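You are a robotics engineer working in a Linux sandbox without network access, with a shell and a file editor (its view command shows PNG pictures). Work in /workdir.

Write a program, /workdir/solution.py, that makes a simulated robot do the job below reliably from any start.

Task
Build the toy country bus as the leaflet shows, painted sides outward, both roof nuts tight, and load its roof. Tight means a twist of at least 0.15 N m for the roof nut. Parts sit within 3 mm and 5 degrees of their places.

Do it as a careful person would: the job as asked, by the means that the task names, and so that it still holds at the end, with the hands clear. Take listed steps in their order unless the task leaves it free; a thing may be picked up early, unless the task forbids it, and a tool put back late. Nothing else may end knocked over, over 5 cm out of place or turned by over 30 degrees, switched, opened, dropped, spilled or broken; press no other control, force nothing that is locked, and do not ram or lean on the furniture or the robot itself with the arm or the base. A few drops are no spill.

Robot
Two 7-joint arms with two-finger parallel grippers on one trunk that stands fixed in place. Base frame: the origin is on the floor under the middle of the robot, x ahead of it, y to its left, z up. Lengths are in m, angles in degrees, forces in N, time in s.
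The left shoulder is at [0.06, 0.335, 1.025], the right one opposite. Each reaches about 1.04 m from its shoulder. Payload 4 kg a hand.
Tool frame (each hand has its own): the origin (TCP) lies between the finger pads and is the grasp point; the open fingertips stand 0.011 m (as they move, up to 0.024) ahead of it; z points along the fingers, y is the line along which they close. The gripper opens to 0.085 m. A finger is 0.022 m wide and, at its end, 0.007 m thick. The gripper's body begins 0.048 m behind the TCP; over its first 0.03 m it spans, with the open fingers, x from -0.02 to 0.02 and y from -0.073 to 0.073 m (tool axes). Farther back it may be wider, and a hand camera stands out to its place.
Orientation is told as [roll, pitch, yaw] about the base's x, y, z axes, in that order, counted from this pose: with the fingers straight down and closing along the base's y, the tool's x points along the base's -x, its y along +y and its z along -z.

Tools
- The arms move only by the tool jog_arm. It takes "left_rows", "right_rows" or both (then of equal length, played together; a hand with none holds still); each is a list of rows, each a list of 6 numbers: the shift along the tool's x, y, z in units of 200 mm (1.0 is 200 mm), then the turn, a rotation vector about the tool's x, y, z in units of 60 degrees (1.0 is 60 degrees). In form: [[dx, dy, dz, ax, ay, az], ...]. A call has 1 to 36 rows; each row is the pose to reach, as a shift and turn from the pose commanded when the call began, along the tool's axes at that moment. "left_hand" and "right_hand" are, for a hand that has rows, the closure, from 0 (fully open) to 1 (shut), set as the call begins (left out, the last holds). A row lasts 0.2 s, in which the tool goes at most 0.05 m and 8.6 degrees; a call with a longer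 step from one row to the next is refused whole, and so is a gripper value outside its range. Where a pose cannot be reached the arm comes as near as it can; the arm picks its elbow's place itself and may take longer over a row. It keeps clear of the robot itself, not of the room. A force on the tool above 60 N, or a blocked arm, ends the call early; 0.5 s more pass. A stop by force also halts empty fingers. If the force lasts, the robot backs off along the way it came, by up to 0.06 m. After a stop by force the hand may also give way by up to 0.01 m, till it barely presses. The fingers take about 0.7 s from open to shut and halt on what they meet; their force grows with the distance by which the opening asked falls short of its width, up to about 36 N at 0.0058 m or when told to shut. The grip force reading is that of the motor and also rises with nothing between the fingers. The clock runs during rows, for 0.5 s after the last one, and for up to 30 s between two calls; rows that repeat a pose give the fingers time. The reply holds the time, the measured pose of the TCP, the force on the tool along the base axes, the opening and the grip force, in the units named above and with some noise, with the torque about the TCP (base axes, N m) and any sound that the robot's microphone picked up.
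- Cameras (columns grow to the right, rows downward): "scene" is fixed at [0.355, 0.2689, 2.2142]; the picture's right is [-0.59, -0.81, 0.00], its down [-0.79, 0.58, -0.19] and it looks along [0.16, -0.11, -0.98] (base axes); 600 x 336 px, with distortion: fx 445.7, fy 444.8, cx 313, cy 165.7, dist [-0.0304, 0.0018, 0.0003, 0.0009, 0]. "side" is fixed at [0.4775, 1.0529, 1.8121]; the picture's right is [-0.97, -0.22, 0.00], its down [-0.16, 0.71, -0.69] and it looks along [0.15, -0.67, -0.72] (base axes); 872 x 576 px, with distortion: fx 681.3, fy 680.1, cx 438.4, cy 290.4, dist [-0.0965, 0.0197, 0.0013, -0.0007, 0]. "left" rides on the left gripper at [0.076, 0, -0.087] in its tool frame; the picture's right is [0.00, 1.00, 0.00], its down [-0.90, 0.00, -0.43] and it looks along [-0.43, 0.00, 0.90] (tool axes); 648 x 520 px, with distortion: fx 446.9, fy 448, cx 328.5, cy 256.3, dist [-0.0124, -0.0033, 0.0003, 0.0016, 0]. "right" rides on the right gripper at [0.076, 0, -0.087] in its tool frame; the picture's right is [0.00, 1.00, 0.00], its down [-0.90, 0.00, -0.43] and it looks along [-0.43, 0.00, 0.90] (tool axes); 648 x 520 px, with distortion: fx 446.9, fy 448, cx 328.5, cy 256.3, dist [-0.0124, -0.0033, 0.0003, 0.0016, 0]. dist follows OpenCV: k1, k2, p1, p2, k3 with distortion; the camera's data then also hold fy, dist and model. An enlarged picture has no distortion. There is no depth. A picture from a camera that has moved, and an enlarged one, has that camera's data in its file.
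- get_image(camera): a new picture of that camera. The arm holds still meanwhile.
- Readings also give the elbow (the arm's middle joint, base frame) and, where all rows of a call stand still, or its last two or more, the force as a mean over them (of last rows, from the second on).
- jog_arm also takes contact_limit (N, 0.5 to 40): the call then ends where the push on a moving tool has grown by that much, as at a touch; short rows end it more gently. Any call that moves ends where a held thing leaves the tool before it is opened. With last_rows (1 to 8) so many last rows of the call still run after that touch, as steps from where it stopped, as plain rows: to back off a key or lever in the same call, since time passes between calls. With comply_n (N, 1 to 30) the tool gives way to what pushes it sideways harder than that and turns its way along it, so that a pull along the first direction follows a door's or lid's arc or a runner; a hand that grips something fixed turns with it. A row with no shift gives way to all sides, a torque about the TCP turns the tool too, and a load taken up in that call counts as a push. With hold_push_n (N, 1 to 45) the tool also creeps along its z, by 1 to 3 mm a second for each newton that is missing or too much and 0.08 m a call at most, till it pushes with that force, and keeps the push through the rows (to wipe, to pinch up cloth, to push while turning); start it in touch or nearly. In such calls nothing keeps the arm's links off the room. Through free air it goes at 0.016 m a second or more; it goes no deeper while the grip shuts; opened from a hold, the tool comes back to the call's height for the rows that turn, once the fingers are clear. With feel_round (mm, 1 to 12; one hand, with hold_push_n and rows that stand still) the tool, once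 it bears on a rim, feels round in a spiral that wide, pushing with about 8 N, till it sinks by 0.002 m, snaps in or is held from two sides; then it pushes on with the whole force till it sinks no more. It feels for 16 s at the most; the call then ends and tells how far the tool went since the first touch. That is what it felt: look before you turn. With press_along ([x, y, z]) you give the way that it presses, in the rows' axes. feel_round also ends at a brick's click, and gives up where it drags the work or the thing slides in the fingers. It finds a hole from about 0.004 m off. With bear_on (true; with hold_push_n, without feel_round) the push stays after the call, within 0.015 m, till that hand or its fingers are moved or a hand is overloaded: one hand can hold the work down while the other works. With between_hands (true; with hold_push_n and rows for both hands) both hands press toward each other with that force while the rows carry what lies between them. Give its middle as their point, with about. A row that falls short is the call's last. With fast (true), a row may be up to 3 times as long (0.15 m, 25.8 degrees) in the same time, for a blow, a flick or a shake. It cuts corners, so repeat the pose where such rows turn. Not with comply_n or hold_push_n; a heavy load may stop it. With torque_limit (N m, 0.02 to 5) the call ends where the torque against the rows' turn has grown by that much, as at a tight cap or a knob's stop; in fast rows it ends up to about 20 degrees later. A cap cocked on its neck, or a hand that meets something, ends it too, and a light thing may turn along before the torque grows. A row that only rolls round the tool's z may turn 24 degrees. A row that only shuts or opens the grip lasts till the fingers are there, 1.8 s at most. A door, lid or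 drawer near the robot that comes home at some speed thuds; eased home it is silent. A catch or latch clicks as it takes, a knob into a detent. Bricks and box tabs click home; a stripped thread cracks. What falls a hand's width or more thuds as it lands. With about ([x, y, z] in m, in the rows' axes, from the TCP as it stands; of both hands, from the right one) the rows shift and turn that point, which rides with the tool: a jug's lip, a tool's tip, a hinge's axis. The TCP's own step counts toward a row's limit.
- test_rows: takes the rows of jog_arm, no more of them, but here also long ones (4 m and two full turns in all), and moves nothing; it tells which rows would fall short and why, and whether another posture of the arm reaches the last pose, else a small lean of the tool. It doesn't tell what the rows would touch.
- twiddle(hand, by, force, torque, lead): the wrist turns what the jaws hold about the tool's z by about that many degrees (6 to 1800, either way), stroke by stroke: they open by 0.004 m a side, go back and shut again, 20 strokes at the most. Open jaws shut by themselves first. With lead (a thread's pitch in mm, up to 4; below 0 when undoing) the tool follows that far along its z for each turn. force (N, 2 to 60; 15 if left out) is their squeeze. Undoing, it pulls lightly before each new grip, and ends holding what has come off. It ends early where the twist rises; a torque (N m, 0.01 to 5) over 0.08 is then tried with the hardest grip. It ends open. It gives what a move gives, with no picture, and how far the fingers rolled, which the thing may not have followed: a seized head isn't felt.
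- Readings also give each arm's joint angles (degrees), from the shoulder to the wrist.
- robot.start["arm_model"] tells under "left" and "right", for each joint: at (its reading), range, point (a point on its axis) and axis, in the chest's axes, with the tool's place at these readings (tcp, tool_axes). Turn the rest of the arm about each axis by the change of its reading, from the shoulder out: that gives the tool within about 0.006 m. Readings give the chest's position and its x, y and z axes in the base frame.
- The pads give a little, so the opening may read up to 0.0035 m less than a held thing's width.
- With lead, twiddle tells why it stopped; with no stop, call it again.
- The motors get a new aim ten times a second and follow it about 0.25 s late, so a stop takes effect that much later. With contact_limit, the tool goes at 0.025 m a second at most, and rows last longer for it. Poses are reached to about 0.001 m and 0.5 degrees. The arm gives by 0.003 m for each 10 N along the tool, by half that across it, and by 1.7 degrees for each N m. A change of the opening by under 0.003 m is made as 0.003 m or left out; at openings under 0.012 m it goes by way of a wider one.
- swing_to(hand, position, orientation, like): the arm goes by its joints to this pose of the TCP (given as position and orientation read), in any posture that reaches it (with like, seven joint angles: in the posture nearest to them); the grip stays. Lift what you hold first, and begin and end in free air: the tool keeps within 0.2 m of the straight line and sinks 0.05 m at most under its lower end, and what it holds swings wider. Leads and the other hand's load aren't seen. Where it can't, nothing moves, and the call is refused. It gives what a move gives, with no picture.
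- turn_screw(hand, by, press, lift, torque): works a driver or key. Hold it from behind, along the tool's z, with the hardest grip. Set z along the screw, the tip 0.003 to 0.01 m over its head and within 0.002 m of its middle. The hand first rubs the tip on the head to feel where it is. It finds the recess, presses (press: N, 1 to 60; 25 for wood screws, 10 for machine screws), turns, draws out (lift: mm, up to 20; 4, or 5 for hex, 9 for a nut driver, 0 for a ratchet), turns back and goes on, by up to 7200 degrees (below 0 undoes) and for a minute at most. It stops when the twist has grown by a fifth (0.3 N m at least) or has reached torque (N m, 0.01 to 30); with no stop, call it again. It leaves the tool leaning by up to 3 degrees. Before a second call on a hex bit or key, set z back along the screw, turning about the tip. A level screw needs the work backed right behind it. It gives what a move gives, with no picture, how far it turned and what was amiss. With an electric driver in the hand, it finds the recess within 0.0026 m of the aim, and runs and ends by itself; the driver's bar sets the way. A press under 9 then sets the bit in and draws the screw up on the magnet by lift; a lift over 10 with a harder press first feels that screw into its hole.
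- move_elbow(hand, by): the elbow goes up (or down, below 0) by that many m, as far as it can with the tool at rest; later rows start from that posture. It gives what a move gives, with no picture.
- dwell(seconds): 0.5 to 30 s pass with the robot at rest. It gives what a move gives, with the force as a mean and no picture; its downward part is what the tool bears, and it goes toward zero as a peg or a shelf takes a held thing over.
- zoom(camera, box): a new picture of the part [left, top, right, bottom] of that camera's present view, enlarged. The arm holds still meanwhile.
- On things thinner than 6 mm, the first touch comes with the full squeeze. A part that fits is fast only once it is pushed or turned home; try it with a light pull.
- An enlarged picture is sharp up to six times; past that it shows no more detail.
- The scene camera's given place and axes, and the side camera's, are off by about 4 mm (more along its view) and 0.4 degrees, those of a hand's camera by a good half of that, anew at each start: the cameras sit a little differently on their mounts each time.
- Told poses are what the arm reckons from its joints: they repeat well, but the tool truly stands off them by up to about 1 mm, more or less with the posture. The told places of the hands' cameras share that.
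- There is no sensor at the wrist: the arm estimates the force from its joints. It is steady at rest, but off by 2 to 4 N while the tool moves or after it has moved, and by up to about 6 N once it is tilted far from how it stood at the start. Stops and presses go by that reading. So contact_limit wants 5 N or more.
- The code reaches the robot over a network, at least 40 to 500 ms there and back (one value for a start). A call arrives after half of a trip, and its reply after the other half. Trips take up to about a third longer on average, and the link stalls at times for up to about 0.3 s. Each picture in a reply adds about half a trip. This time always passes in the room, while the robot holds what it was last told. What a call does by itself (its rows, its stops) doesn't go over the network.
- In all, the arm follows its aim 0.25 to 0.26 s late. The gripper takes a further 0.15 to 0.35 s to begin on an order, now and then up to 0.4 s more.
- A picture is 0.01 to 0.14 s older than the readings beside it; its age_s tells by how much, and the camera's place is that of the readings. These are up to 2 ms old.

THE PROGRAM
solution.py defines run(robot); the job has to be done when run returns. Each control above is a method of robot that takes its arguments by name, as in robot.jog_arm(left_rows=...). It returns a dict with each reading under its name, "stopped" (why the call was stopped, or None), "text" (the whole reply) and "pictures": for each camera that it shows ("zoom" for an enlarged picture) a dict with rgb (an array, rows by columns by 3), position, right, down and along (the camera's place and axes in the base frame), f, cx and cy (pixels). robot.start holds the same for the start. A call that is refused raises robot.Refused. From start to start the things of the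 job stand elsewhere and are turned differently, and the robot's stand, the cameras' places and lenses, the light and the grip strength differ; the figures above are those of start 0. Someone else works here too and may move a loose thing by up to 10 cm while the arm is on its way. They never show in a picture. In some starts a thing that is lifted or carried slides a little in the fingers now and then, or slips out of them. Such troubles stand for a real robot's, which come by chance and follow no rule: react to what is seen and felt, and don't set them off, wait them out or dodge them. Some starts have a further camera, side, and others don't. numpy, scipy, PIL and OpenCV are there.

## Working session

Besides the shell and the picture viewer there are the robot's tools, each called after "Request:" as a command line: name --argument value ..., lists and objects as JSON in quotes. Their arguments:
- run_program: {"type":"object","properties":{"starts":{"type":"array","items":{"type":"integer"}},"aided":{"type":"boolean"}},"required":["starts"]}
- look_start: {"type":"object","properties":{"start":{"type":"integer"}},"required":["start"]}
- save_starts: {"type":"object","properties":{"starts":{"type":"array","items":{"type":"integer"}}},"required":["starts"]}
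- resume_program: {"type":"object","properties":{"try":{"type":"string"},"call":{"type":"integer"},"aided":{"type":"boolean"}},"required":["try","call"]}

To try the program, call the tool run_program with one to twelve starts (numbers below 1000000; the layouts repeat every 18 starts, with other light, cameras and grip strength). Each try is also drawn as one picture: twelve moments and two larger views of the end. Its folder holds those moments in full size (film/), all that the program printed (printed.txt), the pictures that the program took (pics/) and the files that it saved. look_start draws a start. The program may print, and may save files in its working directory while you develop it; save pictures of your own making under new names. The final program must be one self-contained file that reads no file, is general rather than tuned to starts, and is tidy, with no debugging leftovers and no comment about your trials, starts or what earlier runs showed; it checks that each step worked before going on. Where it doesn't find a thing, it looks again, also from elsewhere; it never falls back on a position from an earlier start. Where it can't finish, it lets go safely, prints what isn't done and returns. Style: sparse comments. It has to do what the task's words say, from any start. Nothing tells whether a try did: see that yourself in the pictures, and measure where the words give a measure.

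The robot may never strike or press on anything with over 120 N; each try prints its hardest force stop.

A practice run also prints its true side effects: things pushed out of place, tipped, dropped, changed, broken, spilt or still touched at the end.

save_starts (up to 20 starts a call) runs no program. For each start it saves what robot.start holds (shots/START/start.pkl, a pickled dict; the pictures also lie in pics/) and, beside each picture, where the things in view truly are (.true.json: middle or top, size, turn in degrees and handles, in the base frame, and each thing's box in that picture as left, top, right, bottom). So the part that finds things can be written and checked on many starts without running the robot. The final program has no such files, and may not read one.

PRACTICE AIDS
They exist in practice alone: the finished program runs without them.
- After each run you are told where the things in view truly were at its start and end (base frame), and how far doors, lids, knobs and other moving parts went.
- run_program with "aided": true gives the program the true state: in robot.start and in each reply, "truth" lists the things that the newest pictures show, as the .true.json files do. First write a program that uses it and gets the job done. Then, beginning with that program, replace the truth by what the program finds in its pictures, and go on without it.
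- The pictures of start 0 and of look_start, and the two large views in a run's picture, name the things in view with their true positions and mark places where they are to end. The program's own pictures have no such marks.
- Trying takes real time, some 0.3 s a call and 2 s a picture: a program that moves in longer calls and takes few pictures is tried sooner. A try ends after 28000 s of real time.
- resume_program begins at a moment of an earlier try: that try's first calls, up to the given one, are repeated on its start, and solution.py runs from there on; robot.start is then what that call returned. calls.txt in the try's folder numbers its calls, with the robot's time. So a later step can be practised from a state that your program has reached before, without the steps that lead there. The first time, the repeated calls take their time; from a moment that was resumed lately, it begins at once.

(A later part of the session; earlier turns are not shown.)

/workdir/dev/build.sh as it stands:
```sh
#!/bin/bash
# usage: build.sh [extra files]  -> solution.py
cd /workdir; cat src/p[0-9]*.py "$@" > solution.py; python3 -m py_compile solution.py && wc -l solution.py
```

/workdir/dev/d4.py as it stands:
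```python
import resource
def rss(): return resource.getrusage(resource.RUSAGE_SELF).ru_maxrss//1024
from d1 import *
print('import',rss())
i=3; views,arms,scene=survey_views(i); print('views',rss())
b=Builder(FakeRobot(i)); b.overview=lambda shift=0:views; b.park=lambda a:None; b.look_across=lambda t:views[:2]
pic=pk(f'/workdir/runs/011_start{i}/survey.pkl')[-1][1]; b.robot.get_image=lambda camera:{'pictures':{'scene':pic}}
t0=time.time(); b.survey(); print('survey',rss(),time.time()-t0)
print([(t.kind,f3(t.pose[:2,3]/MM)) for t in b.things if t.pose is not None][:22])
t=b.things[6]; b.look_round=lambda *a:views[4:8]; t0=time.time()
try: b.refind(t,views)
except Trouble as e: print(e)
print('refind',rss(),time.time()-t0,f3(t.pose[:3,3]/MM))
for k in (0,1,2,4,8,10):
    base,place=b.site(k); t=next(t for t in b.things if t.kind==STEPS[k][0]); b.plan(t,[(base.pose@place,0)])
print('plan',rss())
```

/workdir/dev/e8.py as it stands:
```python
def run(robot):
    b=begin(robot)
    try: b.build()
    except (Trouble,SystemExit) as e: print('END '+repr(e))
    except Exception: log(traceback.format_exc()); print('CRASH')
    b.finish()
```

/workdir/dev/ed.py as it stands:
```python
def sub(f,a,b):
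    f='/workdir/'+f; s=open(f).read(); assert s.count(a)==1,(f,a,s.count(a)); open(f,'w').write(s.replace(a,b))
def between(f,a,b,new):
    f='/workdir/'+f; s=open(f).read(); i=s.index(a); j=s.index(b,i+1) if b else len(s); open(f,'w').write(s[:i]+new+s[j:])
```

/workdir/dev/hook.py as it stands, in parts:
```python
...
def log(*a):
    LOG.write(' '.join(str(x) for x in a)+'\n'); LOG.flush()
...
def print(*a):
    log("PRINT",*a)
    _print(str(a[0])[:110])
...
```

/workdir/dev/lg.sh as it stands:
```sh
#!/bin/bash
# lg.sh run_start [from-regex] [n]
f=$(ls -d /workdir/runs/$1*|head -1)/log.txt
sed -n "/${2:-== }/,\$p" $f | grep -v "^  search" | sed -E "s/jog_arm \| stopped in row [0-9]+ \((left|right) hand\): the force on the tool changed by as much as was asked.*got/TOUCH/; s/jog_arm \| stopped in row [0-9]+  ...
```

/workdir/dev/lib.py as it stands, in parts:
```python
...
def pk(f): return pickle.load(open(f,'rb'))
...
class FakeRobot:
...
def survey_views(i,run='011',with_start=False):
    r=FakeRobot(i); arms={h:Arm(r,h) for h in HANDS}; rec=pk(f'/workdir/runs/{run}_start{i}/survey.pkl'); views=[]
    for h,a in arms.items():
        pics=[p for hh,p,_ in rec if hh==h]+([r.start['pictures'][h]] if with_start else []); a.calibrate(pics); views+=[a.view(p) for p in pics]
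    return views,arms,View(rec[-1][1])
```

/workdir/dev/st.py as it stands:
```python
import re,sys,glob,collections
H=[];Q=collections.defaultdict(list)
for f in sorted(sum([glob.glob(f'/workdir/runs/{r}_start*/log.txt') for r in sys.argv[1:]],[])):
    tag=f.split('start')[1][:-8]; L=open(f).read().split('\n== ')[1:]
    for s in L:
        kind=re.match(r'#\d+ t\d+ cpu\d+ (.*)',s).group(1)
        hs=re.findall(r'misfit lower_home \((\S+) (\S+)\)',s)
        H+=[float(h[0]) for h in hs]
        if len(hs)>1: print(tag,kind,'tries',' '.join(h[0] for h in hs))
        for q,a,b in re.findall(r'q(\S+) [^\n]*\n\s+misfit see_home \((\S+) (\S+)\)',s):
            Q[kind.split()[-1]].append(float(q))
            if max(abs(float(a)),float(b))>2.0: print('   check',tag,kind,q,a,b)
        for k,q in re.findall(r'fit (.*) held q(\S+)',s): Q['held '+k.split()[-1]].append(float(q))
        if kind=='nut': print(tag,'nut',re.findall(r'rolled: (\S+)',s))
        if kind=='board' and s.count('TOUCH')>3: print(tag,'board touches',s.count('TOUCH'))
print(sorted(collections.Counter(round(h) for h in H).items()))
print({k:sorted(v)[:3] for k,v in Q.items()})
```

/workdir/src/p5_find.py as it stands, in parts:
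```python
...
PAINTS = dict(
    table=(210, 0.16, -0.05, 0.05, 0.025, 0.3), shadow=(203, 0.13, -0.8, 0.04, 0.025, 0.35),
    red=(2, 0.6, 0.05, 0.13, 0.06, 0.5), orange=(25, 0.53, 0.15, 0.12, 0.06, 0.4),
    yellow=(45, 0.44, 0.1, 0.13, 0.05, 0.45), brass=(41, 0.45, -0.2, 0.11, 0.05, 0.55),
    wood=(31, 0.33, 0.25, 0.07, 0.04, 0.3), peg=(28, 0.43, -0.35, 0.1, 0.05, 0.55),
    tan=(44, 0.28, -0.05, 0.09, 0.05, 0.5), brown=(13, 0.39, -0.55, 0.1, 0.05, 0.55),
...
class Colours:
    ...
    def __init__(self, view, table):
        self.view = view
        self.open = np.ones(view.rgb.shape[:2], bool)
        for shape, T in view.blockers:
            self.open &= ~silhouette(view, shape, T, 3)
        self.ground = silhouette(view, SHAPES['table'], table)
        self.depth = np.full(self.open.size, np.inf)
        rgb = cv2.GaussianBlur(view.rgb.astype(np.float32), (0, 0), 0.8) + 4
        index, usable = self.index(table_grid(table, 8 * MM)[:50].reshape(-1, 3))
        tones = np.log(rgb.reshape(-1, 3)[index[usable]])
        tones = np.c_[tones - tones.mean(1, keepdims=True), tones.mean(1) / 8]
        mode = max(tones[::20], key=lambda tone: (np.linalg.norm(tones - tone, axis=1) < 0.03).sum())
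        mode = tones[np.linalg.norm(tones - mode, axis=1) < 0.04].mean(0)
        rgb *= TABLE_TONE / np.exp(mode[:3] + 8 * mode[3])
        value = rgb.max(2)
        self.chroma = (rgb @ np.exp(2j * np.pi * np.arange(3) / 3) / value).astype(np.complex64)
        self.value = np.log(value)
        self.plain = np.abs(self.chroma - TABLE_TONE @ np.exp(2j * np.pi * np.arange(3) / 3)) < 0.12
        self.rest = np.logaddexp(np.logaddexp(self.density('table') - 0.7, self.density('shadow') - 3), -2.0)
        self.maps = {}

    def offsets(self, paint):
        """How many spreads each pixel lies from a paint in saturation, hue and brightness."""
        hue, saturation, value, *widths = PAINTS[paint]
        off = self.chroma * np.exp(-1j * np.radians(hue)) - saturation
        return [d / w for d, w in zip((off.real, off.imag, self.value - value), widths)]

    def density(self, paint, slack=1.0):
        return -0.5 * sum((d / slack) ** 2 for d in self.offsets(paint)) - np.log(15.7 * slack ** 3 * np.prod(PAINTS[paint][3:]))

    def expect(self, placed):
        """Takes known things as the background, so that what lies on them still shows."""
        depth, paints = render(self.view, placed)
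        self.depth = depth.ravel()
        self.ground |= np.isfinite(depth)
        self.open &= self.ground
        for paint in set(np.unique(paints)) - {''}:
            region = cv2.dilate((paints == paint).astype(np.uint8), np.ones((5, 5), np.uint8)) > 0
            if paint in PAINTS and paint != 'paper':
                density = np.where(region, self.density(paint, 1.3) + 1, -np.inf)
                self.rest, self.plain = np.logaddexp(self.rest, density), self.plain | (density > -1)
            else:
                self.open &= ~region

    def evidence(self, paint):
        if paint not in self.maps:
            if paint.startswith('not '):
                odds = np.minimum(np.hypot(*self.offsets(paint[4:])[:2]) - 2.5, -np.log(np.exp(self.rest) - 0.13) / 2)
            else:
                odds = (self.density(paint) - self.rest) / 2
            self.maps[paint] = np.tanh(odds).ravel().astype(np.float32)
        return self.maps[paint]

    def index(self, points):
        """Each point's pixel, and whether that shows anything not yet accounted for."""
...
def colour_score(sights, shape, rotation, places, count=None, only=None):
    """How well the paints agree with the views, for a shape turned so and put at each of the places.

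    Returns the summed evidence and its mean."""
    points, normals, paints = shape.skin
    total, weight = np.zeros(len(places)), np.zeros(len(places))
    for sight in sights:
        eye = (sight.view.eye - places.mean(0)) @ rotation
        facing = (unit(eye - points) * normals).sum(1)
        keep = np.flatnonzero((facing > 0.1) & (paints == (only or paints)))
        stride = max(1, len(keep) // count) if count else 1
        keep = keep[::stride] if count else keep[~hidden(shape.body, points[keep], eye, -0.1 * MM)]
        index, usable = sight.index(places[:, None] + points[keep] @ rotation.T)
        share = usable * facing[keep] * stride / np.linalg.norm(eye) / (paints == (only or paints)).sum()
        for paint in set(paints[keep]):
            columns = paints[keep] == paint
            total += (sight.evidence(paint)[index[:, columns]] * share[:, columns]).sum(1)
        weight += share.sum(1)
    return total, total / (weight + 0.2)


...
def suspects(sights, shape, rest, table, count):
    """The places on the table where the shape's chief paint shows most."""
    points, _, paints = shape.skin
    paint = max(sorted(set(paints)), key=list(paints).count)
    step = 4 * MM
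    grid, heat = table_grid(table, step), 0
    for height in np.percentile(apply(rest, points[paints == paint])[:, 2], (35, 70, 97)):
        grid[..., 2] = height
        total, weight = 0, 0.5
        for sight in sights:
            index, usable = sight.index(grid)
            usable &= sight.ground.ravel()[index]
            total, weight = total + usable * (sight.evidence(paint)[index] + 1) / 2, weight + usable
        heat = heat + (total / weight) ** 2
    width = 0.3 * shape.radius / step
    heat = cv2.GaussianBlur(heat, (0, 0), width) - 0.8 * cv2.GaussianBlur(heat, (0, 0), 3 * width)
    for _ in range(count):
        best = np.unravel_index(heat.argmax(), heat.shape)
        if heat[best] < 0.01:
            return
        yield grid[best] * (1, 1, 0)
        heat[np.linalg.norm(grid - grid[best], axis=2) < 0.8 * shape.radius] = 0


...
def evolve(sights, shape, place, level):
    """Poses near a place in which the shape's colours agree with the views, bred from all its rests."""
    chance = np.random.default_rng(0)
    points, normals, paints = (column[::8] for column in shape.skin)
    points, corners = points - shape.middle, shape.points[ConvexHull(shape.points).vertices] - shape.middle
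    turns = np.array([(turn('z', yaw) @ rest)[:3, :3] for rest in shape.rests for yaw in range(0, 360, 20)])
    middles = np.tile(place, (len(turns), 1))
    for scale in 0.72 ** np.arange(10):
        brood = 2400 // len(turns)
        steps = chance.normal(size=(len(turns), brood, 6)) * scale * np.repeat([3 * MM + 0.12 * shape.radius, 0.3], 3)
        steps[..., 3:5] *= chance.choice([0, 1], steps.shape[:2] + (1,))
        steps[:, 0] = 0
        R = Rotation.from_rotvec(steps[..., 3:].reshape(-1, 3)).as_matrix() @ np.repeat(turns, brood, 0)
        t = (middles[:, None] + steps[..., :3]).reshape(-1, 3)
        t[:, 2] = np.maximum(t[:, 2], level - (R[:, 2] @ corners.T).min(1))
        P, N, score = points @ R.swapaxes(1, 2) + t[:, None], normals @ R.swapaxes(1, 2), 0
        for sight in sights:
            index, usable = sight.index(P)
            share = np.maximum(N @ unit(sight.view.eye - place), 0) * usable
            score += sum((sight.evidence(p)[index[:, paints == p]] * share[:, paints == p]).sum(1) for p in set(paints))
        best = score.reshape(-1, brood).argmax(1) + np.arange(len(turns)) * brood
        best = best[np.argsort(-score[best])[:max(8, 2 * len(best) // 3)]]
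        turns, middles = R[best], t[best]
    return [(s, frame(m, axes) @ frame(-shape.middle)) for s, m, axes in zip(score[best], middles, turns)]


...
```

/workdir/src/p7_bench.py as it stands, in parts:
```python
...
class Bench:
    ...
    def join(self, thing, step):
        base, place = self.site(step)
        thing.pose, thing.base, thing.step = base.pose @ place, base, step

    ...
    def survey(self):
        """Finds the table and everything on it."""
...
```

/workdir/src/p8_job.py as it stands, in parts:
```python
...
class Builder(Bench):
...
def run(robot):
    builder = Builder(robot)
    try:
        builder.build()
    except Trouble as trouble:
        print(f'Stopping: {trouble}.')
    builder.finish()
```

```bash
cd /workdir/dev; export OMP_NUM_THREADS=1 OPENBLAS_NUM_THREADS=1; grep -n "evidence(" ../src/*.py | cut -c1-170; python3 - <<'E'
from ed import *
f='src/p5_find.py'
sub(f,"    def evidence(self, paint):\n","    def evidence(self, paint, index):\n        \"\"\"From -1 to 1, how much these pixels speak for the paint.\"\"\"\n")
sub(f,"            self.maps[paint] = np.tanh(odds).ravel().astype(np.float32)\n        return self.maps[paint]","            self.maps[paint] = np.rint(127 * np.tanh(odds)).ravel().astype(np.int8)\n        return self.maps[paint][index] / 127")
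sub(f,"sight.evidence(paint)[index[:, columns]]","sight.evidence(paint, index[:, columns])")
sub(f,"            usable &= sight.ground.ravel()[index]\n            total, weight = total + usable * (sight.evidence(paint)[index] + 1) / 2","            usable &= sight.ground.ravel()[index]\n            total, weight = total + usable * (sight.evidence(paint, index) + 1) / 2")
sub(f,"(sight.evidence(paint)[index] + 1)","(sight.evidence(paint, index) + 1)")
sub(f,"sight.evidence(p)[index[:, paints == p]]","sight.evidence(p, index[:, paints == p])")
sub(f,"self.depth = np.full(self.open.size, np.inf)","self.depth = np.full(self.open.size, np.inf, np.float32)")
sub(f,"self.depth = depth.ravel()","self.depth[:] = depth.ravel()")
sub(f,"        off = self.chroma * np.exp(-1j * np.radians(hue)) - saturation","        off = self.chroma * np.complex64(np.exp(-1j * np.radians(hue))) - saturation")
sub(f,"        return -0.5 * sum((d / slack) ** 2 for d in self.offsets(paint)) - np.log(15.7 * slack ** 3 * np.prod(PAINTS[paint][3:]))","        volume = 15.7 * slack ** 3 * np.prod(PAINTS[paint][3:])\n        return -0.5 * sum((d / slack) ** 2 for d in self.offsets(paint)) - np.float32(np.log(volume))")
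E
python3 d4.py; python3 -c "import numpy; print(numpy.__version__)"
```

```text
../src/p5_find.py:102:    def evidence(self, paint):
../src/p5_find.py:136:            total += (sight.evidence(paint)[index[:, columns]] * share[:, columns]).sum(1)
../src/p5_find.py:182:            total, weight = total + usable * (sight.evidence(paint)[index] + 1) / 2, weight + usable
../src/p5_find.py:247:            total, weight = total + usable * (sight.evidence(paint)[index] + 1) / 2, weight + usable
../src/p5_find.py:278:            score += sum((sight.evidence(p)[index[:, paints == p]] * share[:, paints == p]).sum(1) for p in set(paints))
import 88
views 167
survey 366 66.58862257003784
[('chassis', '(765.1 64.4)'), ('roof', '(752.7 420.9)'), ('leaflet', '(935.0 190.7)'), ('tailboard', '(606.0 359.7)'), ('windscreen', '(598.9 466.4)'), ('bonnet', '(625.9 225.9)'), ('green seat', '(598.3 -103.5)'), ('orange seat', '(577.3 -220.8)'), ('purple seat', '(622.2 -167.7)'), ('teal seat', '(591.9 -286.9)'), ('board', '(570.3 37.3)'), ('board', '(621.2 26.3)'), ('crest', '(596.1 300.5)'), ('ladder', '(566.7 -341.0)'), ('grille', '(616.3 536.4)'), ('sack', '(704.0 -179.1)'), ('oranges', '(698.2 -250.3)'), ('suitcase', '(686.3 -315.0)'), ('nut', '(773.3 -387.1)'), ('nut', '(755.3 -310.4)'), ('wheel', '(800.8 -217.2)'), ('churn', '(765.1 -140.3)')]
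refind 388 32.10894417762756 (598.5 -103.5 740.0)
plan 388
2.3.5
```

```bash
cd /workdir/dev; export OMP_NUM_THREADS=1 OPENBLAS_NUM_THREADS=1; cat > d5.py <<'E'
from d1 import *
import cProfile,pstats
i=3; views,arms,scene=survey_views(i)
b=Builder(FakeRobot(i)); b.overview=lambda shift=0:views; b.park=lambda a:None; b.look_across=lambda t:views[:2]
pic=pk(f'/workdir/runs/011_start{i}/survey.pkl')[-1][1]; b.robot.get_image=lambda camera:{'pictures':{'scene':pic}}
cProfile.run('b.survey()','/tmp/prof'); s=pstats.Stats('/tmp/prof'); s.sort_stats('cumtime').print_stats(32)
E
python3 d5.py | cut -c1-150 | tail -38
```

```text
   Ordered by: cumulative time
   List reduced from 289 to 32 due to restriction <32>

   ncalls  tottime  percall  cumtime  percall filename:lineno(function)
        1    0.000    0.000   69.027   69.027 {built-in method builtins.exec}
        1    0.000    0.000   69.027   69.027 <string>:1(<module>)
        1    0.007    0.007   69.027   69.027 /workdir/src/p7_bench.py:159(survey)
       22    0.017    0.001   60.695    2.759 /workdir/src/p5_find.py:222(search)
24509/1082    0.028    0.000   38.426    0.036 {built-in method builtins.sorted}
      142    0.001    0.000   38.419    0.271 /workdir/src/p5_find.py:237(<genexpr>)
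      120    0.012    0.000   38.418    0.320 /workdir/src/p5_find.py:213(judge)
      241    0.554    0.002   37.729    0.157 /workdir/src/p3_fit.py:94(fit)
     4040    3.639    0.001   26.085    0.006 /workdir/src/p3_fit.py:49(__init__)
      476    0.111    0.000   19.674    0.041 /workdir/src/p5_find.py:196(sweep)
     5416    3.543    0.001   19.563    0.004 /workdir/src/p5_find.py:122(colour_score)
    22627    4.414    0.000   14.881    0.001 /workdir/src/p5_find.py:113(index)
  1097352   14.655    0.000   14.655    0.000 {method 'reduce' of 'numpy.ufunc' objects}
     3088    0.109    0.000    9.167    0.003 {built-in method builtins.sum}
    47189    3.908    0.000    8.702    0.000 /workdir/src/p1_shapes.py:178(hidden)
     2128    0.071    0.000    8.650    0.004 /workdir/src/p3_fit.py:113(<genexpr>)
     1710    7.049    0.004    8.579    0.005 /workdir/src/p3_fit.py:81(score)
     4040    0.322    0.000    8.077    0.002 /workdir/src/p3_fit.py:37(sees)
       20    0.009    0.000    7.685    0.384 /workdir/src/p7_bench.py:188(orient)
        7    0.001    0.000    7.536    1.077 /workdir/src/p7_bench.py:153(sights)
   839728    0.328    0.000    7.249    0.000 {method 'sum' of 'numpy.ndarray' objects}
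       44    1.561    0.035    5.646    0.128 /workdir/src/p5_find.py:89(expect)
     5640    5.613    0.001    5.613    0.001 {GaussianBlur}
    56494    2.252    0.000    4.991    0.000 /workdir/src/p3_fit.py:28(project)
     4040    0.703    0.000    3.354    0.001 /workdir/src/p1_shapes.py:161(outline)
    26885    0.023    0.000    3.031    0.000 {method 'all' of 'numpy.ndarray' objects}
   166437    2.427    0.000    2.448    0.000 /workdir/src/p0_head.py:47(apply)
       44    0.827    0.019    2.392    0.054 /workdir/src/p5_find.py:28(render)
       53    0.711    0.013    2.315    0.044 /workdir/src/p5_find.py:58(__init__)
```

```bash
cd /workdir; rm -rf runs/025_start30[0-8] runs/025_start31[01]; dev/build.sh dev/hook.py dev/e8.py
```

```text
2007 solution.py
```

Request:
run_program --starts '[318,319,320,321,322,323]'

```text
start 318: the program ran to its end; ended at 1469 s after 661 calls; force stops 0; side effects: none; picture: runs/026_start318/film.png
truly, at the start (base frame, m): bus chassis middle [0.744, 0.073, 0.769], turned -89.0 degrees; radiator grille middle [0.591, 0.492, 0.761], turned -67.0 degrees; bus bonnet middle [0.592, 0.236, 0.76], turned -72.0 degrees; windscreen frame middle [0.589, 0.412, 0.792], turned -85.0 degrees; bus tailboard middle [0.625, 0.36, 0.792], turned -107.0 degrees; green bus seat middle [0.592, -0.079, 0.765], turned -118.0 degrees; orange bus seat middle [0.602, -0.225, 0.765], turned -91.0 degrees; purple bus seat middle [0.607, -0.158, 0.765], turned -107.0 degrees; teal bus seat middle [0.592, -0.293, 0.765], turned -64.0 degrees; bus side board middle [0.576, 0.085, 0.751], turned -79.0 degrees; bus side board middle [0.637, 0.061, 0.751], turned -96.0 degrees; bus roof middle [0.763, 0.455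, 0.751], turned -87.0 degrees; roof crest middle [0.589, 0.306, 0.751], turned -89.0 degrees; bus ladder middle [0.583, -0.376, 0.792], turned -83.0 degrees; toy coffee sack middle [0.694, -0.139, 0.755], turned -77.0 degrees; toy orange load middle [0.704, -0.224, 0.754], turned -116.0 degrees
truly, at the end (base frame, m): bus chassis middle [0.62, -0.025, 0.769], turned -90.0 degrees; radiator grille middle [0.621, 0.139, 0.811], turned -90.0 degrees; bus bonnet middle [0.621, 0.098, 0.81], turned -91.0 degrees; windscreen frame middle [0.621, 0.058, 0.842], turned -90.0 degrees; bus tailboard middle [0.62, -0.147, 0.842], turned -91.0 degrees; green bus seat middle [0.62, 0.021, 0.815], turned -90.0 degrees; orange bus seat middle [0.62, -0.021, 0.815], turned -90.0 degrees; purple bus seat middle [0.621, -0.063, 0.815], turned -90.0 degrees; teal bus seat middle [0.62, -0.105, 0.815], turned -90.0 degrees; bus side board middle [0.665, -0.043, 0.801], turned 90.0 degrees; bus side board middle [0.575, -0.044, 0.801], turned -90.0 degrees; bus roof middle [0.621, -0.036, 0.889], turned -90.0 degrees; roof crest middle [0.62, 0.085, 0.898], turned -90.0 degrees; bus ladder middle [0.646, -0.18, 0.842], turned -90.0 degrees; toy coffee sack middle [0.599, 0.009, 0.902], turned -90.0 degrees; toy orange load middle [0.642, 0.01, 0.901], turned -90.0 degrees
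The bus is built and loaded.

start 319: the program ran to its end; ended at 1528 s after 656 calls; force stops 0; side effects: none; picture: runs/026_start319/film.png
truly, at the start (base frame, m): bus chassis middle [0.779, 0.06, 0.769], turned -83.0 degrees; radiator grille middle [0.657, 0.516, 0.761], turned -87.0 degrees; bus bonnet middle [0.609, 0.212, 0.76], turned -91.0 degrees; windscreen frame middle [0.664, 0.454, 0.792], turned -69.0 degrees; bus tailboard middle [0.651, 0.355, 0.792], turned -69.0 degrees; green bus seat middle [0.584, -0.069, 0.765], turned -83.0 degrees; orange bus seat middle [0.612, -0.211, 0.765], turned -108.0 degrees; purple bus seat middle [0.59, -0.14, 0.765], turned -93.0 degrees; teal bus seat middle [0.579, -0.277, 0.765], turned -106.0 degrees; bus side board middle [0.55, 0.064, 0.751], turned -91.0 degrees; bus side board middle [0.668, 0.108, 0.751], turned -90.0 degrees; bus roof middle [0.83, 0.43, 0.751], turned -70.0 degrees; roof crest middle [0.611, 0.285, 0.751], turned -106.0 degrees; bus ladder middle [0.626, -0.339, 0.792], turned -113.0 degrees; toy coffee sack middle [0.655, -0.082, 0.755], turned -90.0 degrees; toy orange load middle [0.695, -0.229, 0.754], turned -82.0 degrees
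truly, at the end (base frame, m): bus chassis middle [0.621, -0.025, 0.769], turned -90.0 degrees; radiator grille middle [0.621, 0.139, 0.811], turned -90.0 degrees; bus bonnet middle [0.62, 0.097, 0.81], turned -91.0 degrees; windscreen frame middle [0.62, 0.057, 0.842], turned -90.0 degrees; bus tailboard middle [0.622, -0.147, 0.842], turned -90.0 degrees; green bus seat middle [0.621, 0.02, 0.815], turned -90.0 degrees; orange bus seat middle [0.621, -0.022, 0.815], turned -90.0 degrees; purple bus seat middle [0.621, -0.064, 0.815], turned -90.0 degrees; teal bus seat middle [0.622, -0.105, 0.815], turned -90.0 degrees; bus side board middle [0.666, -0.044, 0.801], turned 90.0 degrees; bus side board middle [0.576, -0.044, 0.801], turned -90.0 degrees; bus roof middle [0.621, -0.037, 0.889], turned -89.0 degrees; roof crest middle [0.619, 0.084, 0.898], turned -89.0 degrees; bus ladder middle [0.648, -0.181, 0.842], turned -89.0 degrees; toy coffee sack middle [0.598, 0.008, 0.902], turned -89.0 degrees; toy orange load middle [0.642, 0.009, 0.901], turned -89.0 degrees
The bus is built and loaded.

start 320: the program ran to its end; ended at 1611 s after 727 calls; force stops 0; side effects: none; picture: runs/026_start320/film.png
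truly, at the start (base frame, m): bus chassis middle [0.754, 0.075, 0.769], turned -88.0 degrees; radiator grille middle [0.594, 0.547, 0.761], turned -115.0 degrees; bus bonnet middle [0.568, 0.222, 0.76], turned -85.0 degrees; windscreen frame middle [0.622, 0.458, 0.792], turned -76.0 degrees; bus tailboard middle [0.63, 0.368, 0.792], turned -75.0 degrees; green bus seat middle [0.624, -0.1, 0.765], turned -78.0 degrees; orange bus seat middle [0.602, -0.225, 0.765], turned -84.0 degrees; purple bus seat middle [0.615, -0.164, 0.765], turned -76.0 degrees; teal bus seat middle [0.589, -0.294, 0.765], turned -119.0 degrees; bus side board middle [0.584, 0.039, 0.751], turned -93.0 degrees; bus side board middle [0.63, 0.08, 0.751], turned -82.0 degrees; bus roof middle [0.767, 0.426, 0.751], turned -91.0 degrees; roof crest middle [0.623, 0.29, 0.751], turned -91.0 degrees; bus ladder middle [0.624, -0.397, 0.792], turned -107.0 degrees; toy coffee sack middle [0.714, -0.158, 0.755], turned -96.0 degrees; toy orange load middle [0.701, -0.245, 0.754], turned -112.0 degrees
truly, at the end (base frame, m): bus chassis middle [0.619, -0.026, 0.769], turned -90.0 degrees; radiator grille middle [0.618, 0.137, 0.811], turned -90.0 degrees; bus bonnet middle [0.618, 0.096, 0.81], turned -91.0 degrees; windscreen frame middle [0.618, 0.057, 0.842], turned -90.0 degrees; bus tailboard middle [0.62, -0.148, 0.842], turned -90.0 degrees; green bus seat middle [0.619, 0.019, 0.815], turned -90.0 degrees; orange bus seat middle [0.619, -0.023, 0.815], turned -90.0 degrees; purple bus seat middle [0.619, -0.065, 0.815], turned -90.0 degrees; teal bus seat middle [0.62, -0.107, 0.815], turned -90.0 degrees; bus side board middle [0.574, -0.045, 0.801], turned -89.0 degrees; bus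 side board middle [0.664, -0.045, 0.801], turned 90.0 degrees; bus roof middle [0.619, -0.038, 0.889], turned -89.0 degrees; roof crest middle [0.618, 0.084, 0.898], turned -89.0 degrees; bus ladder middle [0.646, -0.182, 0.842], turned -89.0 degrees; toy coffee sack middle [0.597, 0.007, 0.902], turned -89.0 degrees; toy orange load middle [0.64, 0.008, 0.901], turned -90.0 degrees
Trouble: the windscreen does not sit in its place.
The bus is built and loaded.

start 321: the program ran to its end; ended at 1351 s after 629 calls; force stops 0; side effects: none; picture: runs/026_start321/film.png
truly, at the start (base frame, m): bus chassis middle [0.78, 0.058, 0.769], turned -87.0 degrees; radiator grille middle [0.658, 0.57, 0.761], turned -106.0 degrees; bus bonnet middle [0.636, 0.246, 0.76], turned -87.0 degrees; windscreen frame middle [0.613, 0.447, 0.792], turned -111.0 degrees; bus tailboard middle [0.629, 0.386, 0.792], turned -91.0 degrees; green bus seat middle [0.64, -0.085, 0.765], turned -71.0 degrees; orange bus seat middle [0.578, -0.238, 0.765], turned -91.0 degrees; purple bus seat middle [0.586, -0.174, 0.765], turned -109.0 degrees; teal bus seat middle [0.611, -0.299, 0.765], turned -90.0 degrees; bus side board middle [0.562, 0.024, 0.751], turned -95.0 degrees; bus side board middle [0.648, 0.075, 0.751], turned -88.0 degrees; bus roof middle [0.787, 0.436, 0.751], turned -85.0 degrees; roof crest middle [0.594, 0.325, 0.751], turned -105.0 degrees; bus ladder middle [0.666, -0.367, 0.792], turned -87.0 degrees; toy coffee sack middle [0.693, -0.17, 0.755], turned -85.0 degrees; toy orange load middle [0.717, -0.237, 0.754], turned -86.0 degrees
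truly, at the end (base frame, m): bus chassis middle [0.62, -0.03, 0.769], turned -90.0 degrees; radiator grille middle [0.62, 0.134, 0.811], turned -90.0 degrees; bus bonnet middle [0.619, 0.093, 0.81], turned -91.0 degrees; windscreen frame middle [0.619, 0.053, 0.842], turned -90.0 degrees; bus tailboard middle [0.62, -0.152, 0.842], turned -91.0 degrees; green bus seat middle [0.619, 0.016, 0.815], turned -91.0 degrees; orange bus seat middle [0.619, -0.026, 0.815], turned -90.0 degrees; purple bus seat middle [0.619, -0.068, 0.815], turned -90.0 degrees; teal bus seat middle [0.62, -0.11, 0.815], turned -90.0 degrees; bus side board middle [0.664, -0.048, 0.801], turned 90.0 degrees; bus side board middle [0.575, -0.049, 0.801], turned -90.0 degrees; bus roof middle [0.62, -0.041, 0.889], turned -90.0 degrees; roof crest middle [0.62, 0.081, 0.898], turned -90.0 degrees; bus ladder middle [0.646, -0.185, 0.842], turned -90.0 degrees; toy coffee sack middle [0.598, 0.005, 0.902], turned -89.0 degrees; toy orange load middle [0.642, 0.005, 0.901], turned -90.0 degrees
The bus is built and loaded.

start 322: the program ran to its end; ended at 1518 s after 697 calls; force stops 0; side effects: none; picture: runs/026_start322/film.png
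truly, at the start (base frame, m): bus chassis middle [0.74, 0.09, 0.769], turned -86.0 degrees; radiator grille middle [0.606, 0.546, 0.761], turned -72.0 degrees; bus bonnet middle [0.6, 0.248, 0.76], turned -103.0 degrees; windscreen frame middle [0.593, 0.444, 0.792], turned -97.0 degrees; bus tailboard middle [0.614, 0.363, 0.792], turned -116.0 degrees; green bus seat middle [0.594, -0.075, 0.765], turned -85.0 degrees; orange bus seat middle [0.63, -0.225, 0.765], turned -99.0 degrees; purple bus seat middle [0.585, -0.171, 0.765], turned -95.0 degrees; teal bus seat middle [0.58, -0.301, 0.765], turned -81.0 degrees; bus side board middle [0.58, 0.098, 0.751], turned -83.0 degrees; bus side board middle [0.629, 0.066, 0.751], turned -89.0 degrees; bus roof middle [0.777, 0.418, 0.751], turned -78.0 degrees; roof crest middle [0.601, 0.309, 0.751], turned -88.0 degrees; bus ladder middle [0.578, -0.365, 0.792], turned -58.0 degrees; toy coffee sack middle [0.71, -0.145, 0.755], turned -80.0 degrees; toy orange load middle [0.7, -0.223, 0.754], turned -89.0 degrees
truly, at the end (base frame, m): bus chassis middle [0.618, -0.025, 0.769], turned -90.0 degrees; radiator grille middle [0.618, 0.139, 0.811], turned -90.0 degrees; bus bonnet middle [0.618, 0.097, 0.81], turned -91.0 degrees; windscreen frame middle [0.618, 0.057, 0.842], turned -90.0 degrees; bus tailboard middle [0.62, -0.147, 0.842], turned -90.0 degrees; green bus seat middle [0.619, 0.02, 0.815], turned -90.0 degrees; orange bus seat middle [0.618, -0.022, 0.815], turned -90.0 degrees; purple bus seat middle [0.619, -0.063, 0.815], turned -90.0 degrees; teal bus seat middle [0.619, -0.105, 0.815], turned -90.0 degrees; bus side board middle [0.574, -0.044, 0.801], turned -90.0 degrees; bus side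 board middle [0.663, -0.043, 0.801], turned 90.0 degrees; bus roof middle [0.619, -0.037, 0.889], turned -89.0 degrees; roof crest middle [0.618, 0.085, 0.898], turned -90.0 degrees; bus ladder middle [0.645, -0.18, 0.842], turned -90.0 degrees; toy coffee sack middle [0.597, 0.009, 0.902], turned -89.0 degrees; toy orange load middle [0.64, 0.009, 0.901], turned -89.0 degrees
Trouble: the bonnet is not where it was.
Trouble: the board is not where it was.
The bus is built and loaded.

start 323: the program ran to its end; ended at 1585 s after 701 calls; force stops 0; side effects: none; picture: runs/026_start323/film.png
truly, at the start (base frame, m): bus chassis middle [0.727, 0.08, 0.769], turned -91.0 degrees; radiator grille middle [0.599, 0.547, 0.761], turned -104.0 degrees; bus bonnet middle [0.578, 0.204, 0.76], turned -73.0 degrees; windscreen frame middle [0.613, 0.445, 0.792], turned -104.0 degrees; bus tailboard middle [0.604, 0.362, 0.792], turned -89.0 degrees; green bus seat middle [0.594, -0.094, 0.765], turned -96.0 degrees; orange bus seat middle [0.629, -0.23, 0.765], turned -109.0 degrees; purple bus seat middle [0.591, -0.164, 0.765], turned -90.0 degrees; teal bus seat middle [0.621, -0.294, 0.765], turned -91.0 degrees; bus side board middle [0.565, 0.06, 0.751], turned -90.0 degrees; bus side board middle [0.619, 0.032, 0.751], turned -97.0 degrees; bus roof middle [0.74, 0.403, 0.751], turned -90.0 degrees; roof crest middle [0.613, 0.288, 0.751], turned -98.0 degrees; bus ladder middle [0.581, -0.392, 0.792], turned -70.0 degrees; toy coffee sack middle [0.721, -0.133, 0.755], turned -83.0 degrees; toy orange load middle [0.719, -0.221, 0.754], turned -95.0 degrees
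truly, at the end (base frame, m): bus chassis middle [0.619, -0.027, 0.769], turned -89.0 degrees; radiator grille middle [0.618, 0.137, 0.811], turned -90.0 degrees; bus bonnet middle [0.618, 0.095, 0.81], turned -91.0 degrees; windscreen frame middle [0.618, 0.056, 0.842], turned -90.0 degrees; bus tailboard middle [0.621, -0.149, 0.842], turned -90.0 degrees; green bus seat middle [0.619, 0.019, 0.815], turned -90.0 degrees; orange bus seat middle [0.619, -0.023, 0.815], turned -89.0 degrees; purple bus seat middle [0.62, -0.065, 0.815], turned -90.0 degrees; teal bus seat middle [0.62, -0.107, 0.815], turned -89.0 degrees; bus side board middle [0.575, -0.046, 0.801], turned -89.0 degrees; bus side board middle [0.665, -0.045, 0.801], turned 91.0 degrees; bus roof middle [0.62, -0.038, 0.889], turned -89.0 degrees; roof crest middle [0.617, 0.084, 0.898], turned -89.0 degrees; bus ladder middle [0.647, -0.182, 0.842], turned -89.0 degrees; toy coffee sack middle [0.597, 0.007, 0.902], turned -89.0 degrees; toy orange load middle [0.641, 0.008, 0.901], turned -89.0 degrees
Trouble: the board left the hand.
The bus is built and loaded.
```

```bash
cd /workdir; cd dev; python3 st.py 026; cd ..; dev/lg.sh 026_start320 "cpu[0-9]* windscreen$" 60 | grep -v "has_moved.*False" | cut -c1-170; echo; grep -B14 -A22 "left the hand" runs/026_start323/log.txt | grep -v "has_moved.*False" | cut -c1-170
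```

```text
318 nut ['790.0', '720.0', '670.0', '2.0']
318 nut ['820.0', '900.0', '464.0', '1.0']
318 ladder tries 7.6 0.8
319 nut ['790.0', '720.0', '669.0', '2.0']
319 nut ['820.0', '900.0', '463.0', '1.0']
   check 320 windscreen 0.95 3.2 2.0
320 green seat tries 7.0 0.5
320 nut ['820.0', '720.0', '637.0', '2.0']
320 nut ['830.0', '1030.0', '324.0', '2.0']
320 ladder tries 6.6 0.6
320 churn tries 8.5 8.0 0.9
321 bonnet tries 7.3 1.2
321 nut ['970.0', '720.0', '524.0', '71.0']
321 nut ['820.0', '900.0', '464.0', '43.0']
321 sack tries 6.8 0.9
322 green seat tries 6.5 6.9 8.4 0.8
322 nut ['790.0', '720.0', '670.0', '1.0']
322 nut ['820.0', '900.0', '464.0', '2.0']
322 ladder tries 7.7 1.4
323 nut ['790.0', '720.0', '670.0', '1.0']
323 nut ['820.0', '900.0', '464.0', '0.0']
[(0, 9), (1, 66), (2, 21), (6, 1), (7, 5), (8, 5)]
{'bonnet': [0.95, 0.95, 0.95], 'held bonnet': [0.91, 0.92, 0.92], 'grille': [0.81, 0.82, 0.86], 'held grille': [0.81, 0.84, 0.84], 'tailboard': [0.93, 0.95, 0.95], 'held tailboard': [0.88, 0.88, 0.89], 'windscreen': [0.92, 0.94, 0.95], 'held windscreen': [0.86, 0.87, 0.88], 'seat': [0.87, 0.91, 0.91], 'held board': [0.96, 0.97, 0.97], 'held seat': [0.87, 0.88, 0.88], 'board': [0.91, 0.94, 0.96], 'held sack': [0.88, 0.92, 0.93], 'roof': [0.87, 0.88, 0.91], 'held roof': [0.87, 0.88, 0.88], 'nut': [0.89, 0.9, 0.91], 'held nut': [0.92, 0.93, 0.93], 'ladder': [0.92, 0.94, 0.94], 'held ladder': [0.9, 0.91, 0.92], 'crest': [0.97, 0.97, 0.97], 'held crest': [0.9, 0.91, 0.92], 'wheel': [0.95, 0.96, 0.96], 'held wheel': [0.92, 0.93, 0.93], 'churn': [0.81, 0.86, 0.89], 'held churn': [0.81, 0.82, 0.83], 'suitcase': [0.97, 0.97, 0.98], 'held suitcase': [0.94, 0.94, 0.94], 'oranges': [0.94, 0.94, 0.94], 'held oranges': [0.9, 0.92, 0.92], 'sack': [0.95, 0.95, 0.95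]}
== #123 t239 cpu98 windscreen
 #123 t239 take windscreen m3.1 left w12 o24 at (0.0 -2.5 98.5) yaw 194>188 lean (2.4 -9.7) ease 191 68 from (622.0 459.9) to (725.8 178.3)
 #126 fit windscreen q0.91 (-0.0 -0.1 0.2)(0.0 -0.0 0.0) e163
 #130 gripped 12.0 (0.4 0.0 0.3)(0.0 0.0 0.0)
 #134 fit windscreen held q0.88 (-0.1 -0.0 0.4)(-0.1 -0.0 0.1) e122
 #134 fit chassis q0.86 (0.3 0.4 0.2)(0.0 -0.0 0.0) e580
 misfit line_up (42.6 1.2)
 #137 fit windscreen held q0.86 (-0.0 -0.0 0.5)(-0.1 -0.1 0.1) e123
 #137 fit chassis q0.86 (0.2 -0.1 -0.1)(-0.0 -0.0 0.1) e497
 misfit line_up (11.7 1.1)
 #140 fit windscreen held q0.87 (-0.0 -0.1 0.5)(-0.1 0.0 0.1) e122
 #140 fit chassis q0.86 (0.0 -0.0 0.2)(-0.0 -0.0 0.0) e460
 misfit lower_home (0.8 0.7)
 #143 fit chassis q0.85 (0.0 0.2 0.2)(0.0 -0.0 -0.1) e571
 #143 fit windscreen q0.95 (1.4 0.4 2.8)(0.6 -0.3 -0.2) e198
 misfit see_home (3.2 2.0)
PRINT Trouble: the windscreen does not sit in its place.
== #143 t268 cpu101 review windscreen
 #153 fit chassis q0.88 (0.3 0.1 -0.4)(-0.0 -0.0 -0.1) e3644
 #153 REFIND windscreen
 free m1.97 (727.4 177.0 842.3) (-0.00 0.00 1.00) -82
 free m2.08 (726.9 176.8 841.9) (0.00 0.00 1.00) -83
 #162 fit chassis q0.87 (-0.4 -0.2 -0.1)(-0.0 -0.0 0.0) e2438
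 mark black 0.39
 mark black 0.4
 refound (726.9 176.8 841.9) (0.00 0.00 1.00) -83
== #166 t342 cpu133 windscreen
 misfit sits (0.4 0.3)
 misfit sits (0.4 0.3)
 misfit sits (0.4 0.3)
== #166 t342 cpu133 green seat
 #166 t342 take board m4.0 left w12 o24 at (0.0 0.0 28.5) yaw 267>278 lean (0.0 0.0) ease 55 147 from (585.3 39.8) to (579.1 440.9)
 #169 fit board q0.99 (-1.4 -0.9 0.7)(-0.0 -0.0 0.0) e143
 #173 gripped 12.0 (-0.4 0.0 0.1)(0.0 0.2 0.0)
 #177 fit board held q0.97 (0.0 0.0 0.4)(0.1 0.0 0.0) e105
 #179 TOUCH [[-1.2, 3.5, 1.3]]
 #182 fit board q0.99 (0.1 -0.1 0.2)(-0.0 0.0 -0.0) e143
 #182 t367 take board m3.5 left w12 o20 at (0.0 0.0 29.5) yaw 278>278 lean (0.0 -0.0) ease 39 136 from (631.2 80.5) to (639.1 440.9)
 #186 fit board q0.99 (-1.0 -0.1 0.2)(0.0 -0.0 -0.1) e143
 #190 gripped 12.0 (-0.5 0.0 -0.7)(0.0 -0.2 0.0)
 #194 fit board held q0.98 (0.1 0.0 0.1)(-0.0 0.0 -0.1) e105

     misfit see_home (0.2 0.3)
   #314 fit chassis q0.93 (0.5 -0.4 -0.2)(0.0 0.0 -0.0) e683
   #314 fit board q0.99 (0.2 0.1 -0.0)(-0.0 0.2 0.1) e95
     misfit see_home (-0.0 0.3)
== #314 t495 cpu122 board
 #314 t495 take board m2.8 left w12 o24 at (7.5 0.0 36.5) yaw 89>90 lean (0.0 -0.0) ease 101 67 from (565.9 439.1) to (574.8 -45.7)
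   #318 fit board q0.99 (0.2 0.8 0.3)(0.0 0.0 0.0) e149
   #322 gripped 12.1 (-0.0 0.0 0.0)(0.0 -0.0 0.0)
   #326 fit board held q0.98 (0.1 0.0 -0.1)(-0.0 0.0 0.0) e113
   #326 fit chassis q0.91 (0.1 0.1 0.1)(0.0 -0.0 0.1) e574
     misfit line_up (90.0 1.7)
   #329 fit board held q0.98 (0.0 0.0 -0.2)(0.0 0.0 0.0) e113
   #329 fit chassis q0.85 (-0.4 0.2 -0.1)(-0.0 -0.0 0.2) e389
     misfit line_up (11.4 1.2)
PRINT Trouble: the board left the hand.
== #340 t529 cpu124 review board
   #353 fit chassis q0.88 (-0.2 -1.0 0.7)(-0.0 0.0 -0.2) e5401
 #353 REFIND board
  search board 1.32(959.7 30.5)97 1.31(959.7 30.6)97 1.19(955.2 66.8)-82
  free m1.96 (574.3 -46.7 801.8) (0.00 0.02 1.00) -90
  free m1.81 (575.4 -46.8 799.3) (0.00 0.01 1.00) -90
  search board 1.76(939.2 126.0)97 1.76(929.5 207.7)97 1.74(931.9 181.6)97
  free m1.89 (574.9 -47.0 799.7) (-0.01 0.05 1.00) -89
  free m1.74 (575.4 -46.5 799.8) (0.00 0.03 1.00) -90
   #389 fit chassis q0.86 (0.9 0.5 -0.4)(-0.1 0.1 -0.1) e4323
  mark not cream 0.5
  mark not cream 0.46
  hole shade 0.99
  refound (575.4 -46.5 799.8) (0.00 0.03 1.00) -90
  has_moved crest loose q0.19 e162 off1.4 True
 #393 REFIND crest
  search crest 2.26(561.3 226.6)-110 2.26(561.3 226.6)-110 2.26(561.3 226.6)-110
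  free m2.53 (561.3 226.6 750.9) (-0.00 -0.00 1.00) -110
  free m2.50 (560.5 226.7 750.9) (-0.00 -0.00 1.00) -110
   #402 fit chassis q0.81 (-2.0 -0.4 0.5)(-0.0 0.0 -0.2) e500
  mark not green 1.69
```

View /workdir/runs/026_start320/film.png

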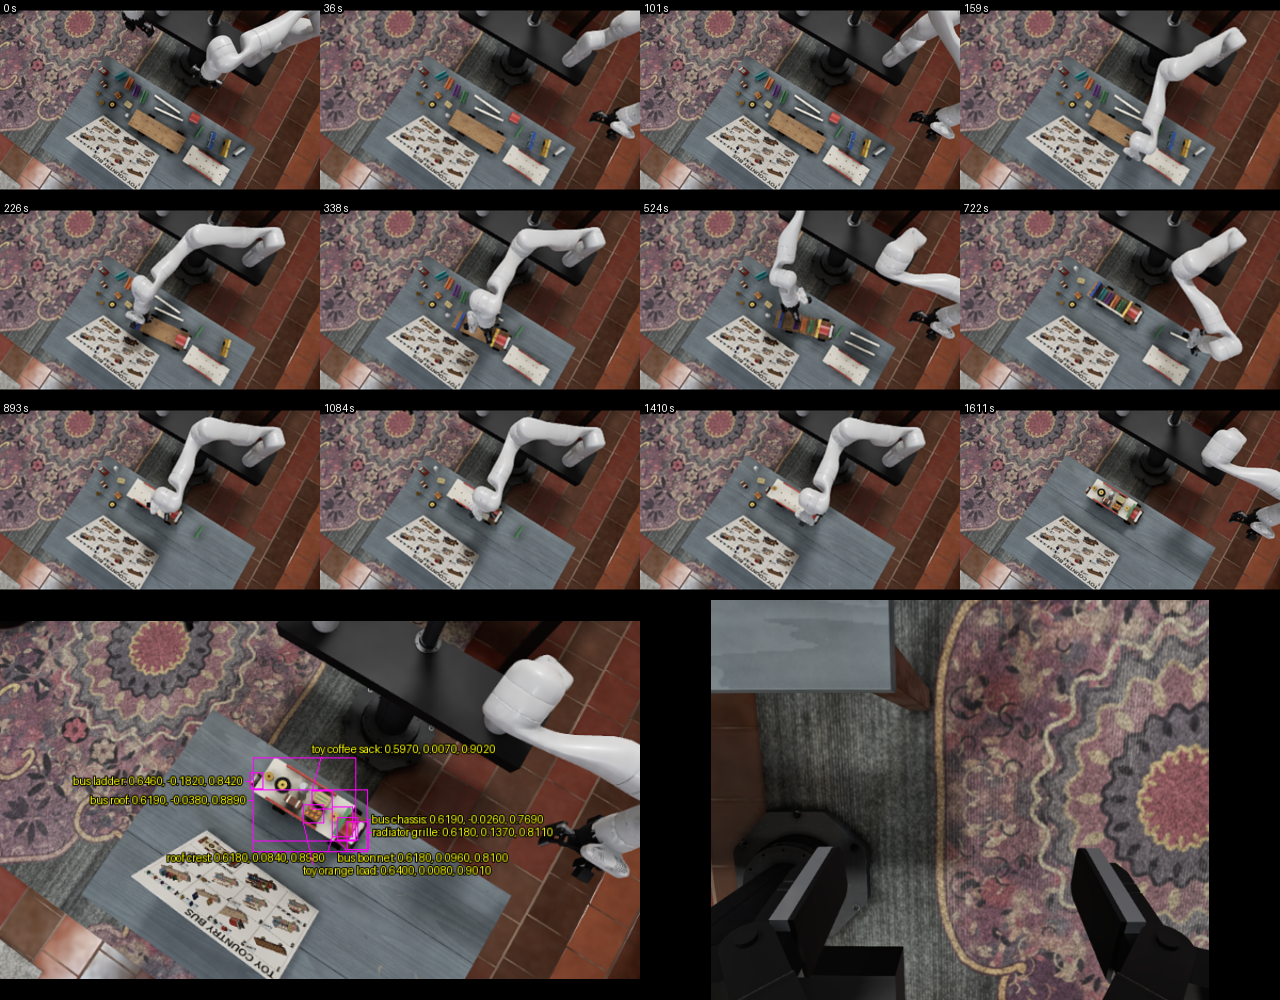

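```bash
cd /workdir/dev; cat > d6.py <<'E'
import re,glob,collections,numpy as np
R=collections.defaultdict(list)
for f in sorted(glob.glob('/workdir/runs/02[0146]_start*/log.txt')):
    head=open(f).read().split('\n== ')[0]; seen=collections.Counter()
    for k,rest in re.findall(r'search ([a-z ]+?) (\d.*)',head):
        c=[(float(m),float(x),float(y)) for m,x,y in re.findall(r'(\d\.\d+)\((\S+) (\S+)\)',rest)]
        seen[k]+=1
        if k in('nut','board') and seen[k]==1: continue
        far=[x for x in c[1:] if np.hypot(x[1]-c[0][1],x[2]-c[0][2])>30]
        R[k].append((c[0][0],far[0] if far else (0,0,0),f.split('start')[1][:3]))
for k,v in R.items():
    v.sort(key=lambda r:r[0]-r[1][0]); print(k,'min',min(r[0] for r in v),' | '.join(f'{r[2]} {r[0]} {r[1]}' for r in v[:3]))
E
python3 d6.py
```

```text
chassis min 1.91 213 1.91 (0, 0, 0) | 321 2.06 (0, 0, 0) | 320 2.07 (0, 0, 0)
roof min 2.09 215 2.09 (0, 0, 0) | 206 2.16 (0, 0, 0) | 136 2.17 (0, 0, 0)
leaflet min 1.63 215 1.89 (1.46, 941.3, 63.3) | 322 2.04 (1.58, 970.2, 143.7) | 206 1.92 (1.42, 965.6, 91.5)
tailboard min 1.74 200 1.77 (0.86, 544.6, 341.6) | 130 1.74 (0, 0, 0) | 119 1.76 (0, 0, 0)
windscreen min 1.77 117 1.77 (0, 0, 0) | 200 1.86 (0, 0, 0) | 201 1.86 (0, 0, 0)
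bonnet min 1.44 320 1.44 (0, 0, 0) | 322 1.54 (0, 0, 0) | 213 1.87 (0, 0, 0)
green seat min 2.05 133 2.05 (0, 0, 0) | 139 2.13 (0, 0, 0) | 319 2.13 (0, 0, 0)
orange seat min 1.97 139 1.97 (0, 0, 0) | 124 2.03 (0, 0, 0) | 133 2.03 (0, 0, 0)
purple seat min 1.99 206 1.99 (0, 0, 0) | 320 1.99 (0, 0, 0) | 201 2.0 (0, 0, 0)
teal seat min 2.07 130 2.07 (0, 0, 0) | 133 2.09 (0, 0, 0) | 139 2.1 (0, 0, 0)
board min 2.01 200 2.21 (1.93, 609.2, 36.6) | 124 2.2 (1.84, 574.0, 139.2) | 323 2.2 (1.81, 939.5, 128.0)
crest min 2.13 130 2.13 (0, 0, 0) | 320 2.15 (0, 0, 0) | 215 2.17 (0, 0, 0)
ladder min 1.84 318 1.84 (1.12, 1218.4, 202.0) | 130 1.98 (1.18, 1203.0, 205.6) | 126 1.94 (0.79, 662.0, -312.5)
grille min 1.81 120 1.81 (1.49, 915.3, -216.0) | 323 2.03 (1.63, 937.4, 157.1) | 206 2.1 (1.7, 920.6, -15.0)
sack min 1.69 133 1.69 (0, 0, 0) | 213 1.74 (0, 0, 0) | 120 1.76 (0, 0, 0)
oranges min 1.94 133 1.94 (0, 0, 0) | 124 2.04 (0, 0, 0) | 127 2.06 (0, 0, 0)
suitcase min 2.09 133 2.09 (0, 0, 0) | 139 2.09 (0, 0, 0) | 136 2.13 (0, 0, 0)
nut min 1.95 322 2.15 (1.49, 787.9, -156.9) | 133 1.95 (0, 0, 0) | 215 2.0 (0, 0, 0)
wheel min 1.84 318 1.85 (1.44, 743.6, -73.9) | 104 1.97 (1.52, 749.9, -63.3) | 319 1.84 (1.38, 799.6, -77.8)
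churn min 1.72 201 1.74 (1.61, 897.8, -0.5) | 120 1.93 (1.64, 884.5, -204.0) | 206 1.83 (1.44, 918.4, -37.9)
```

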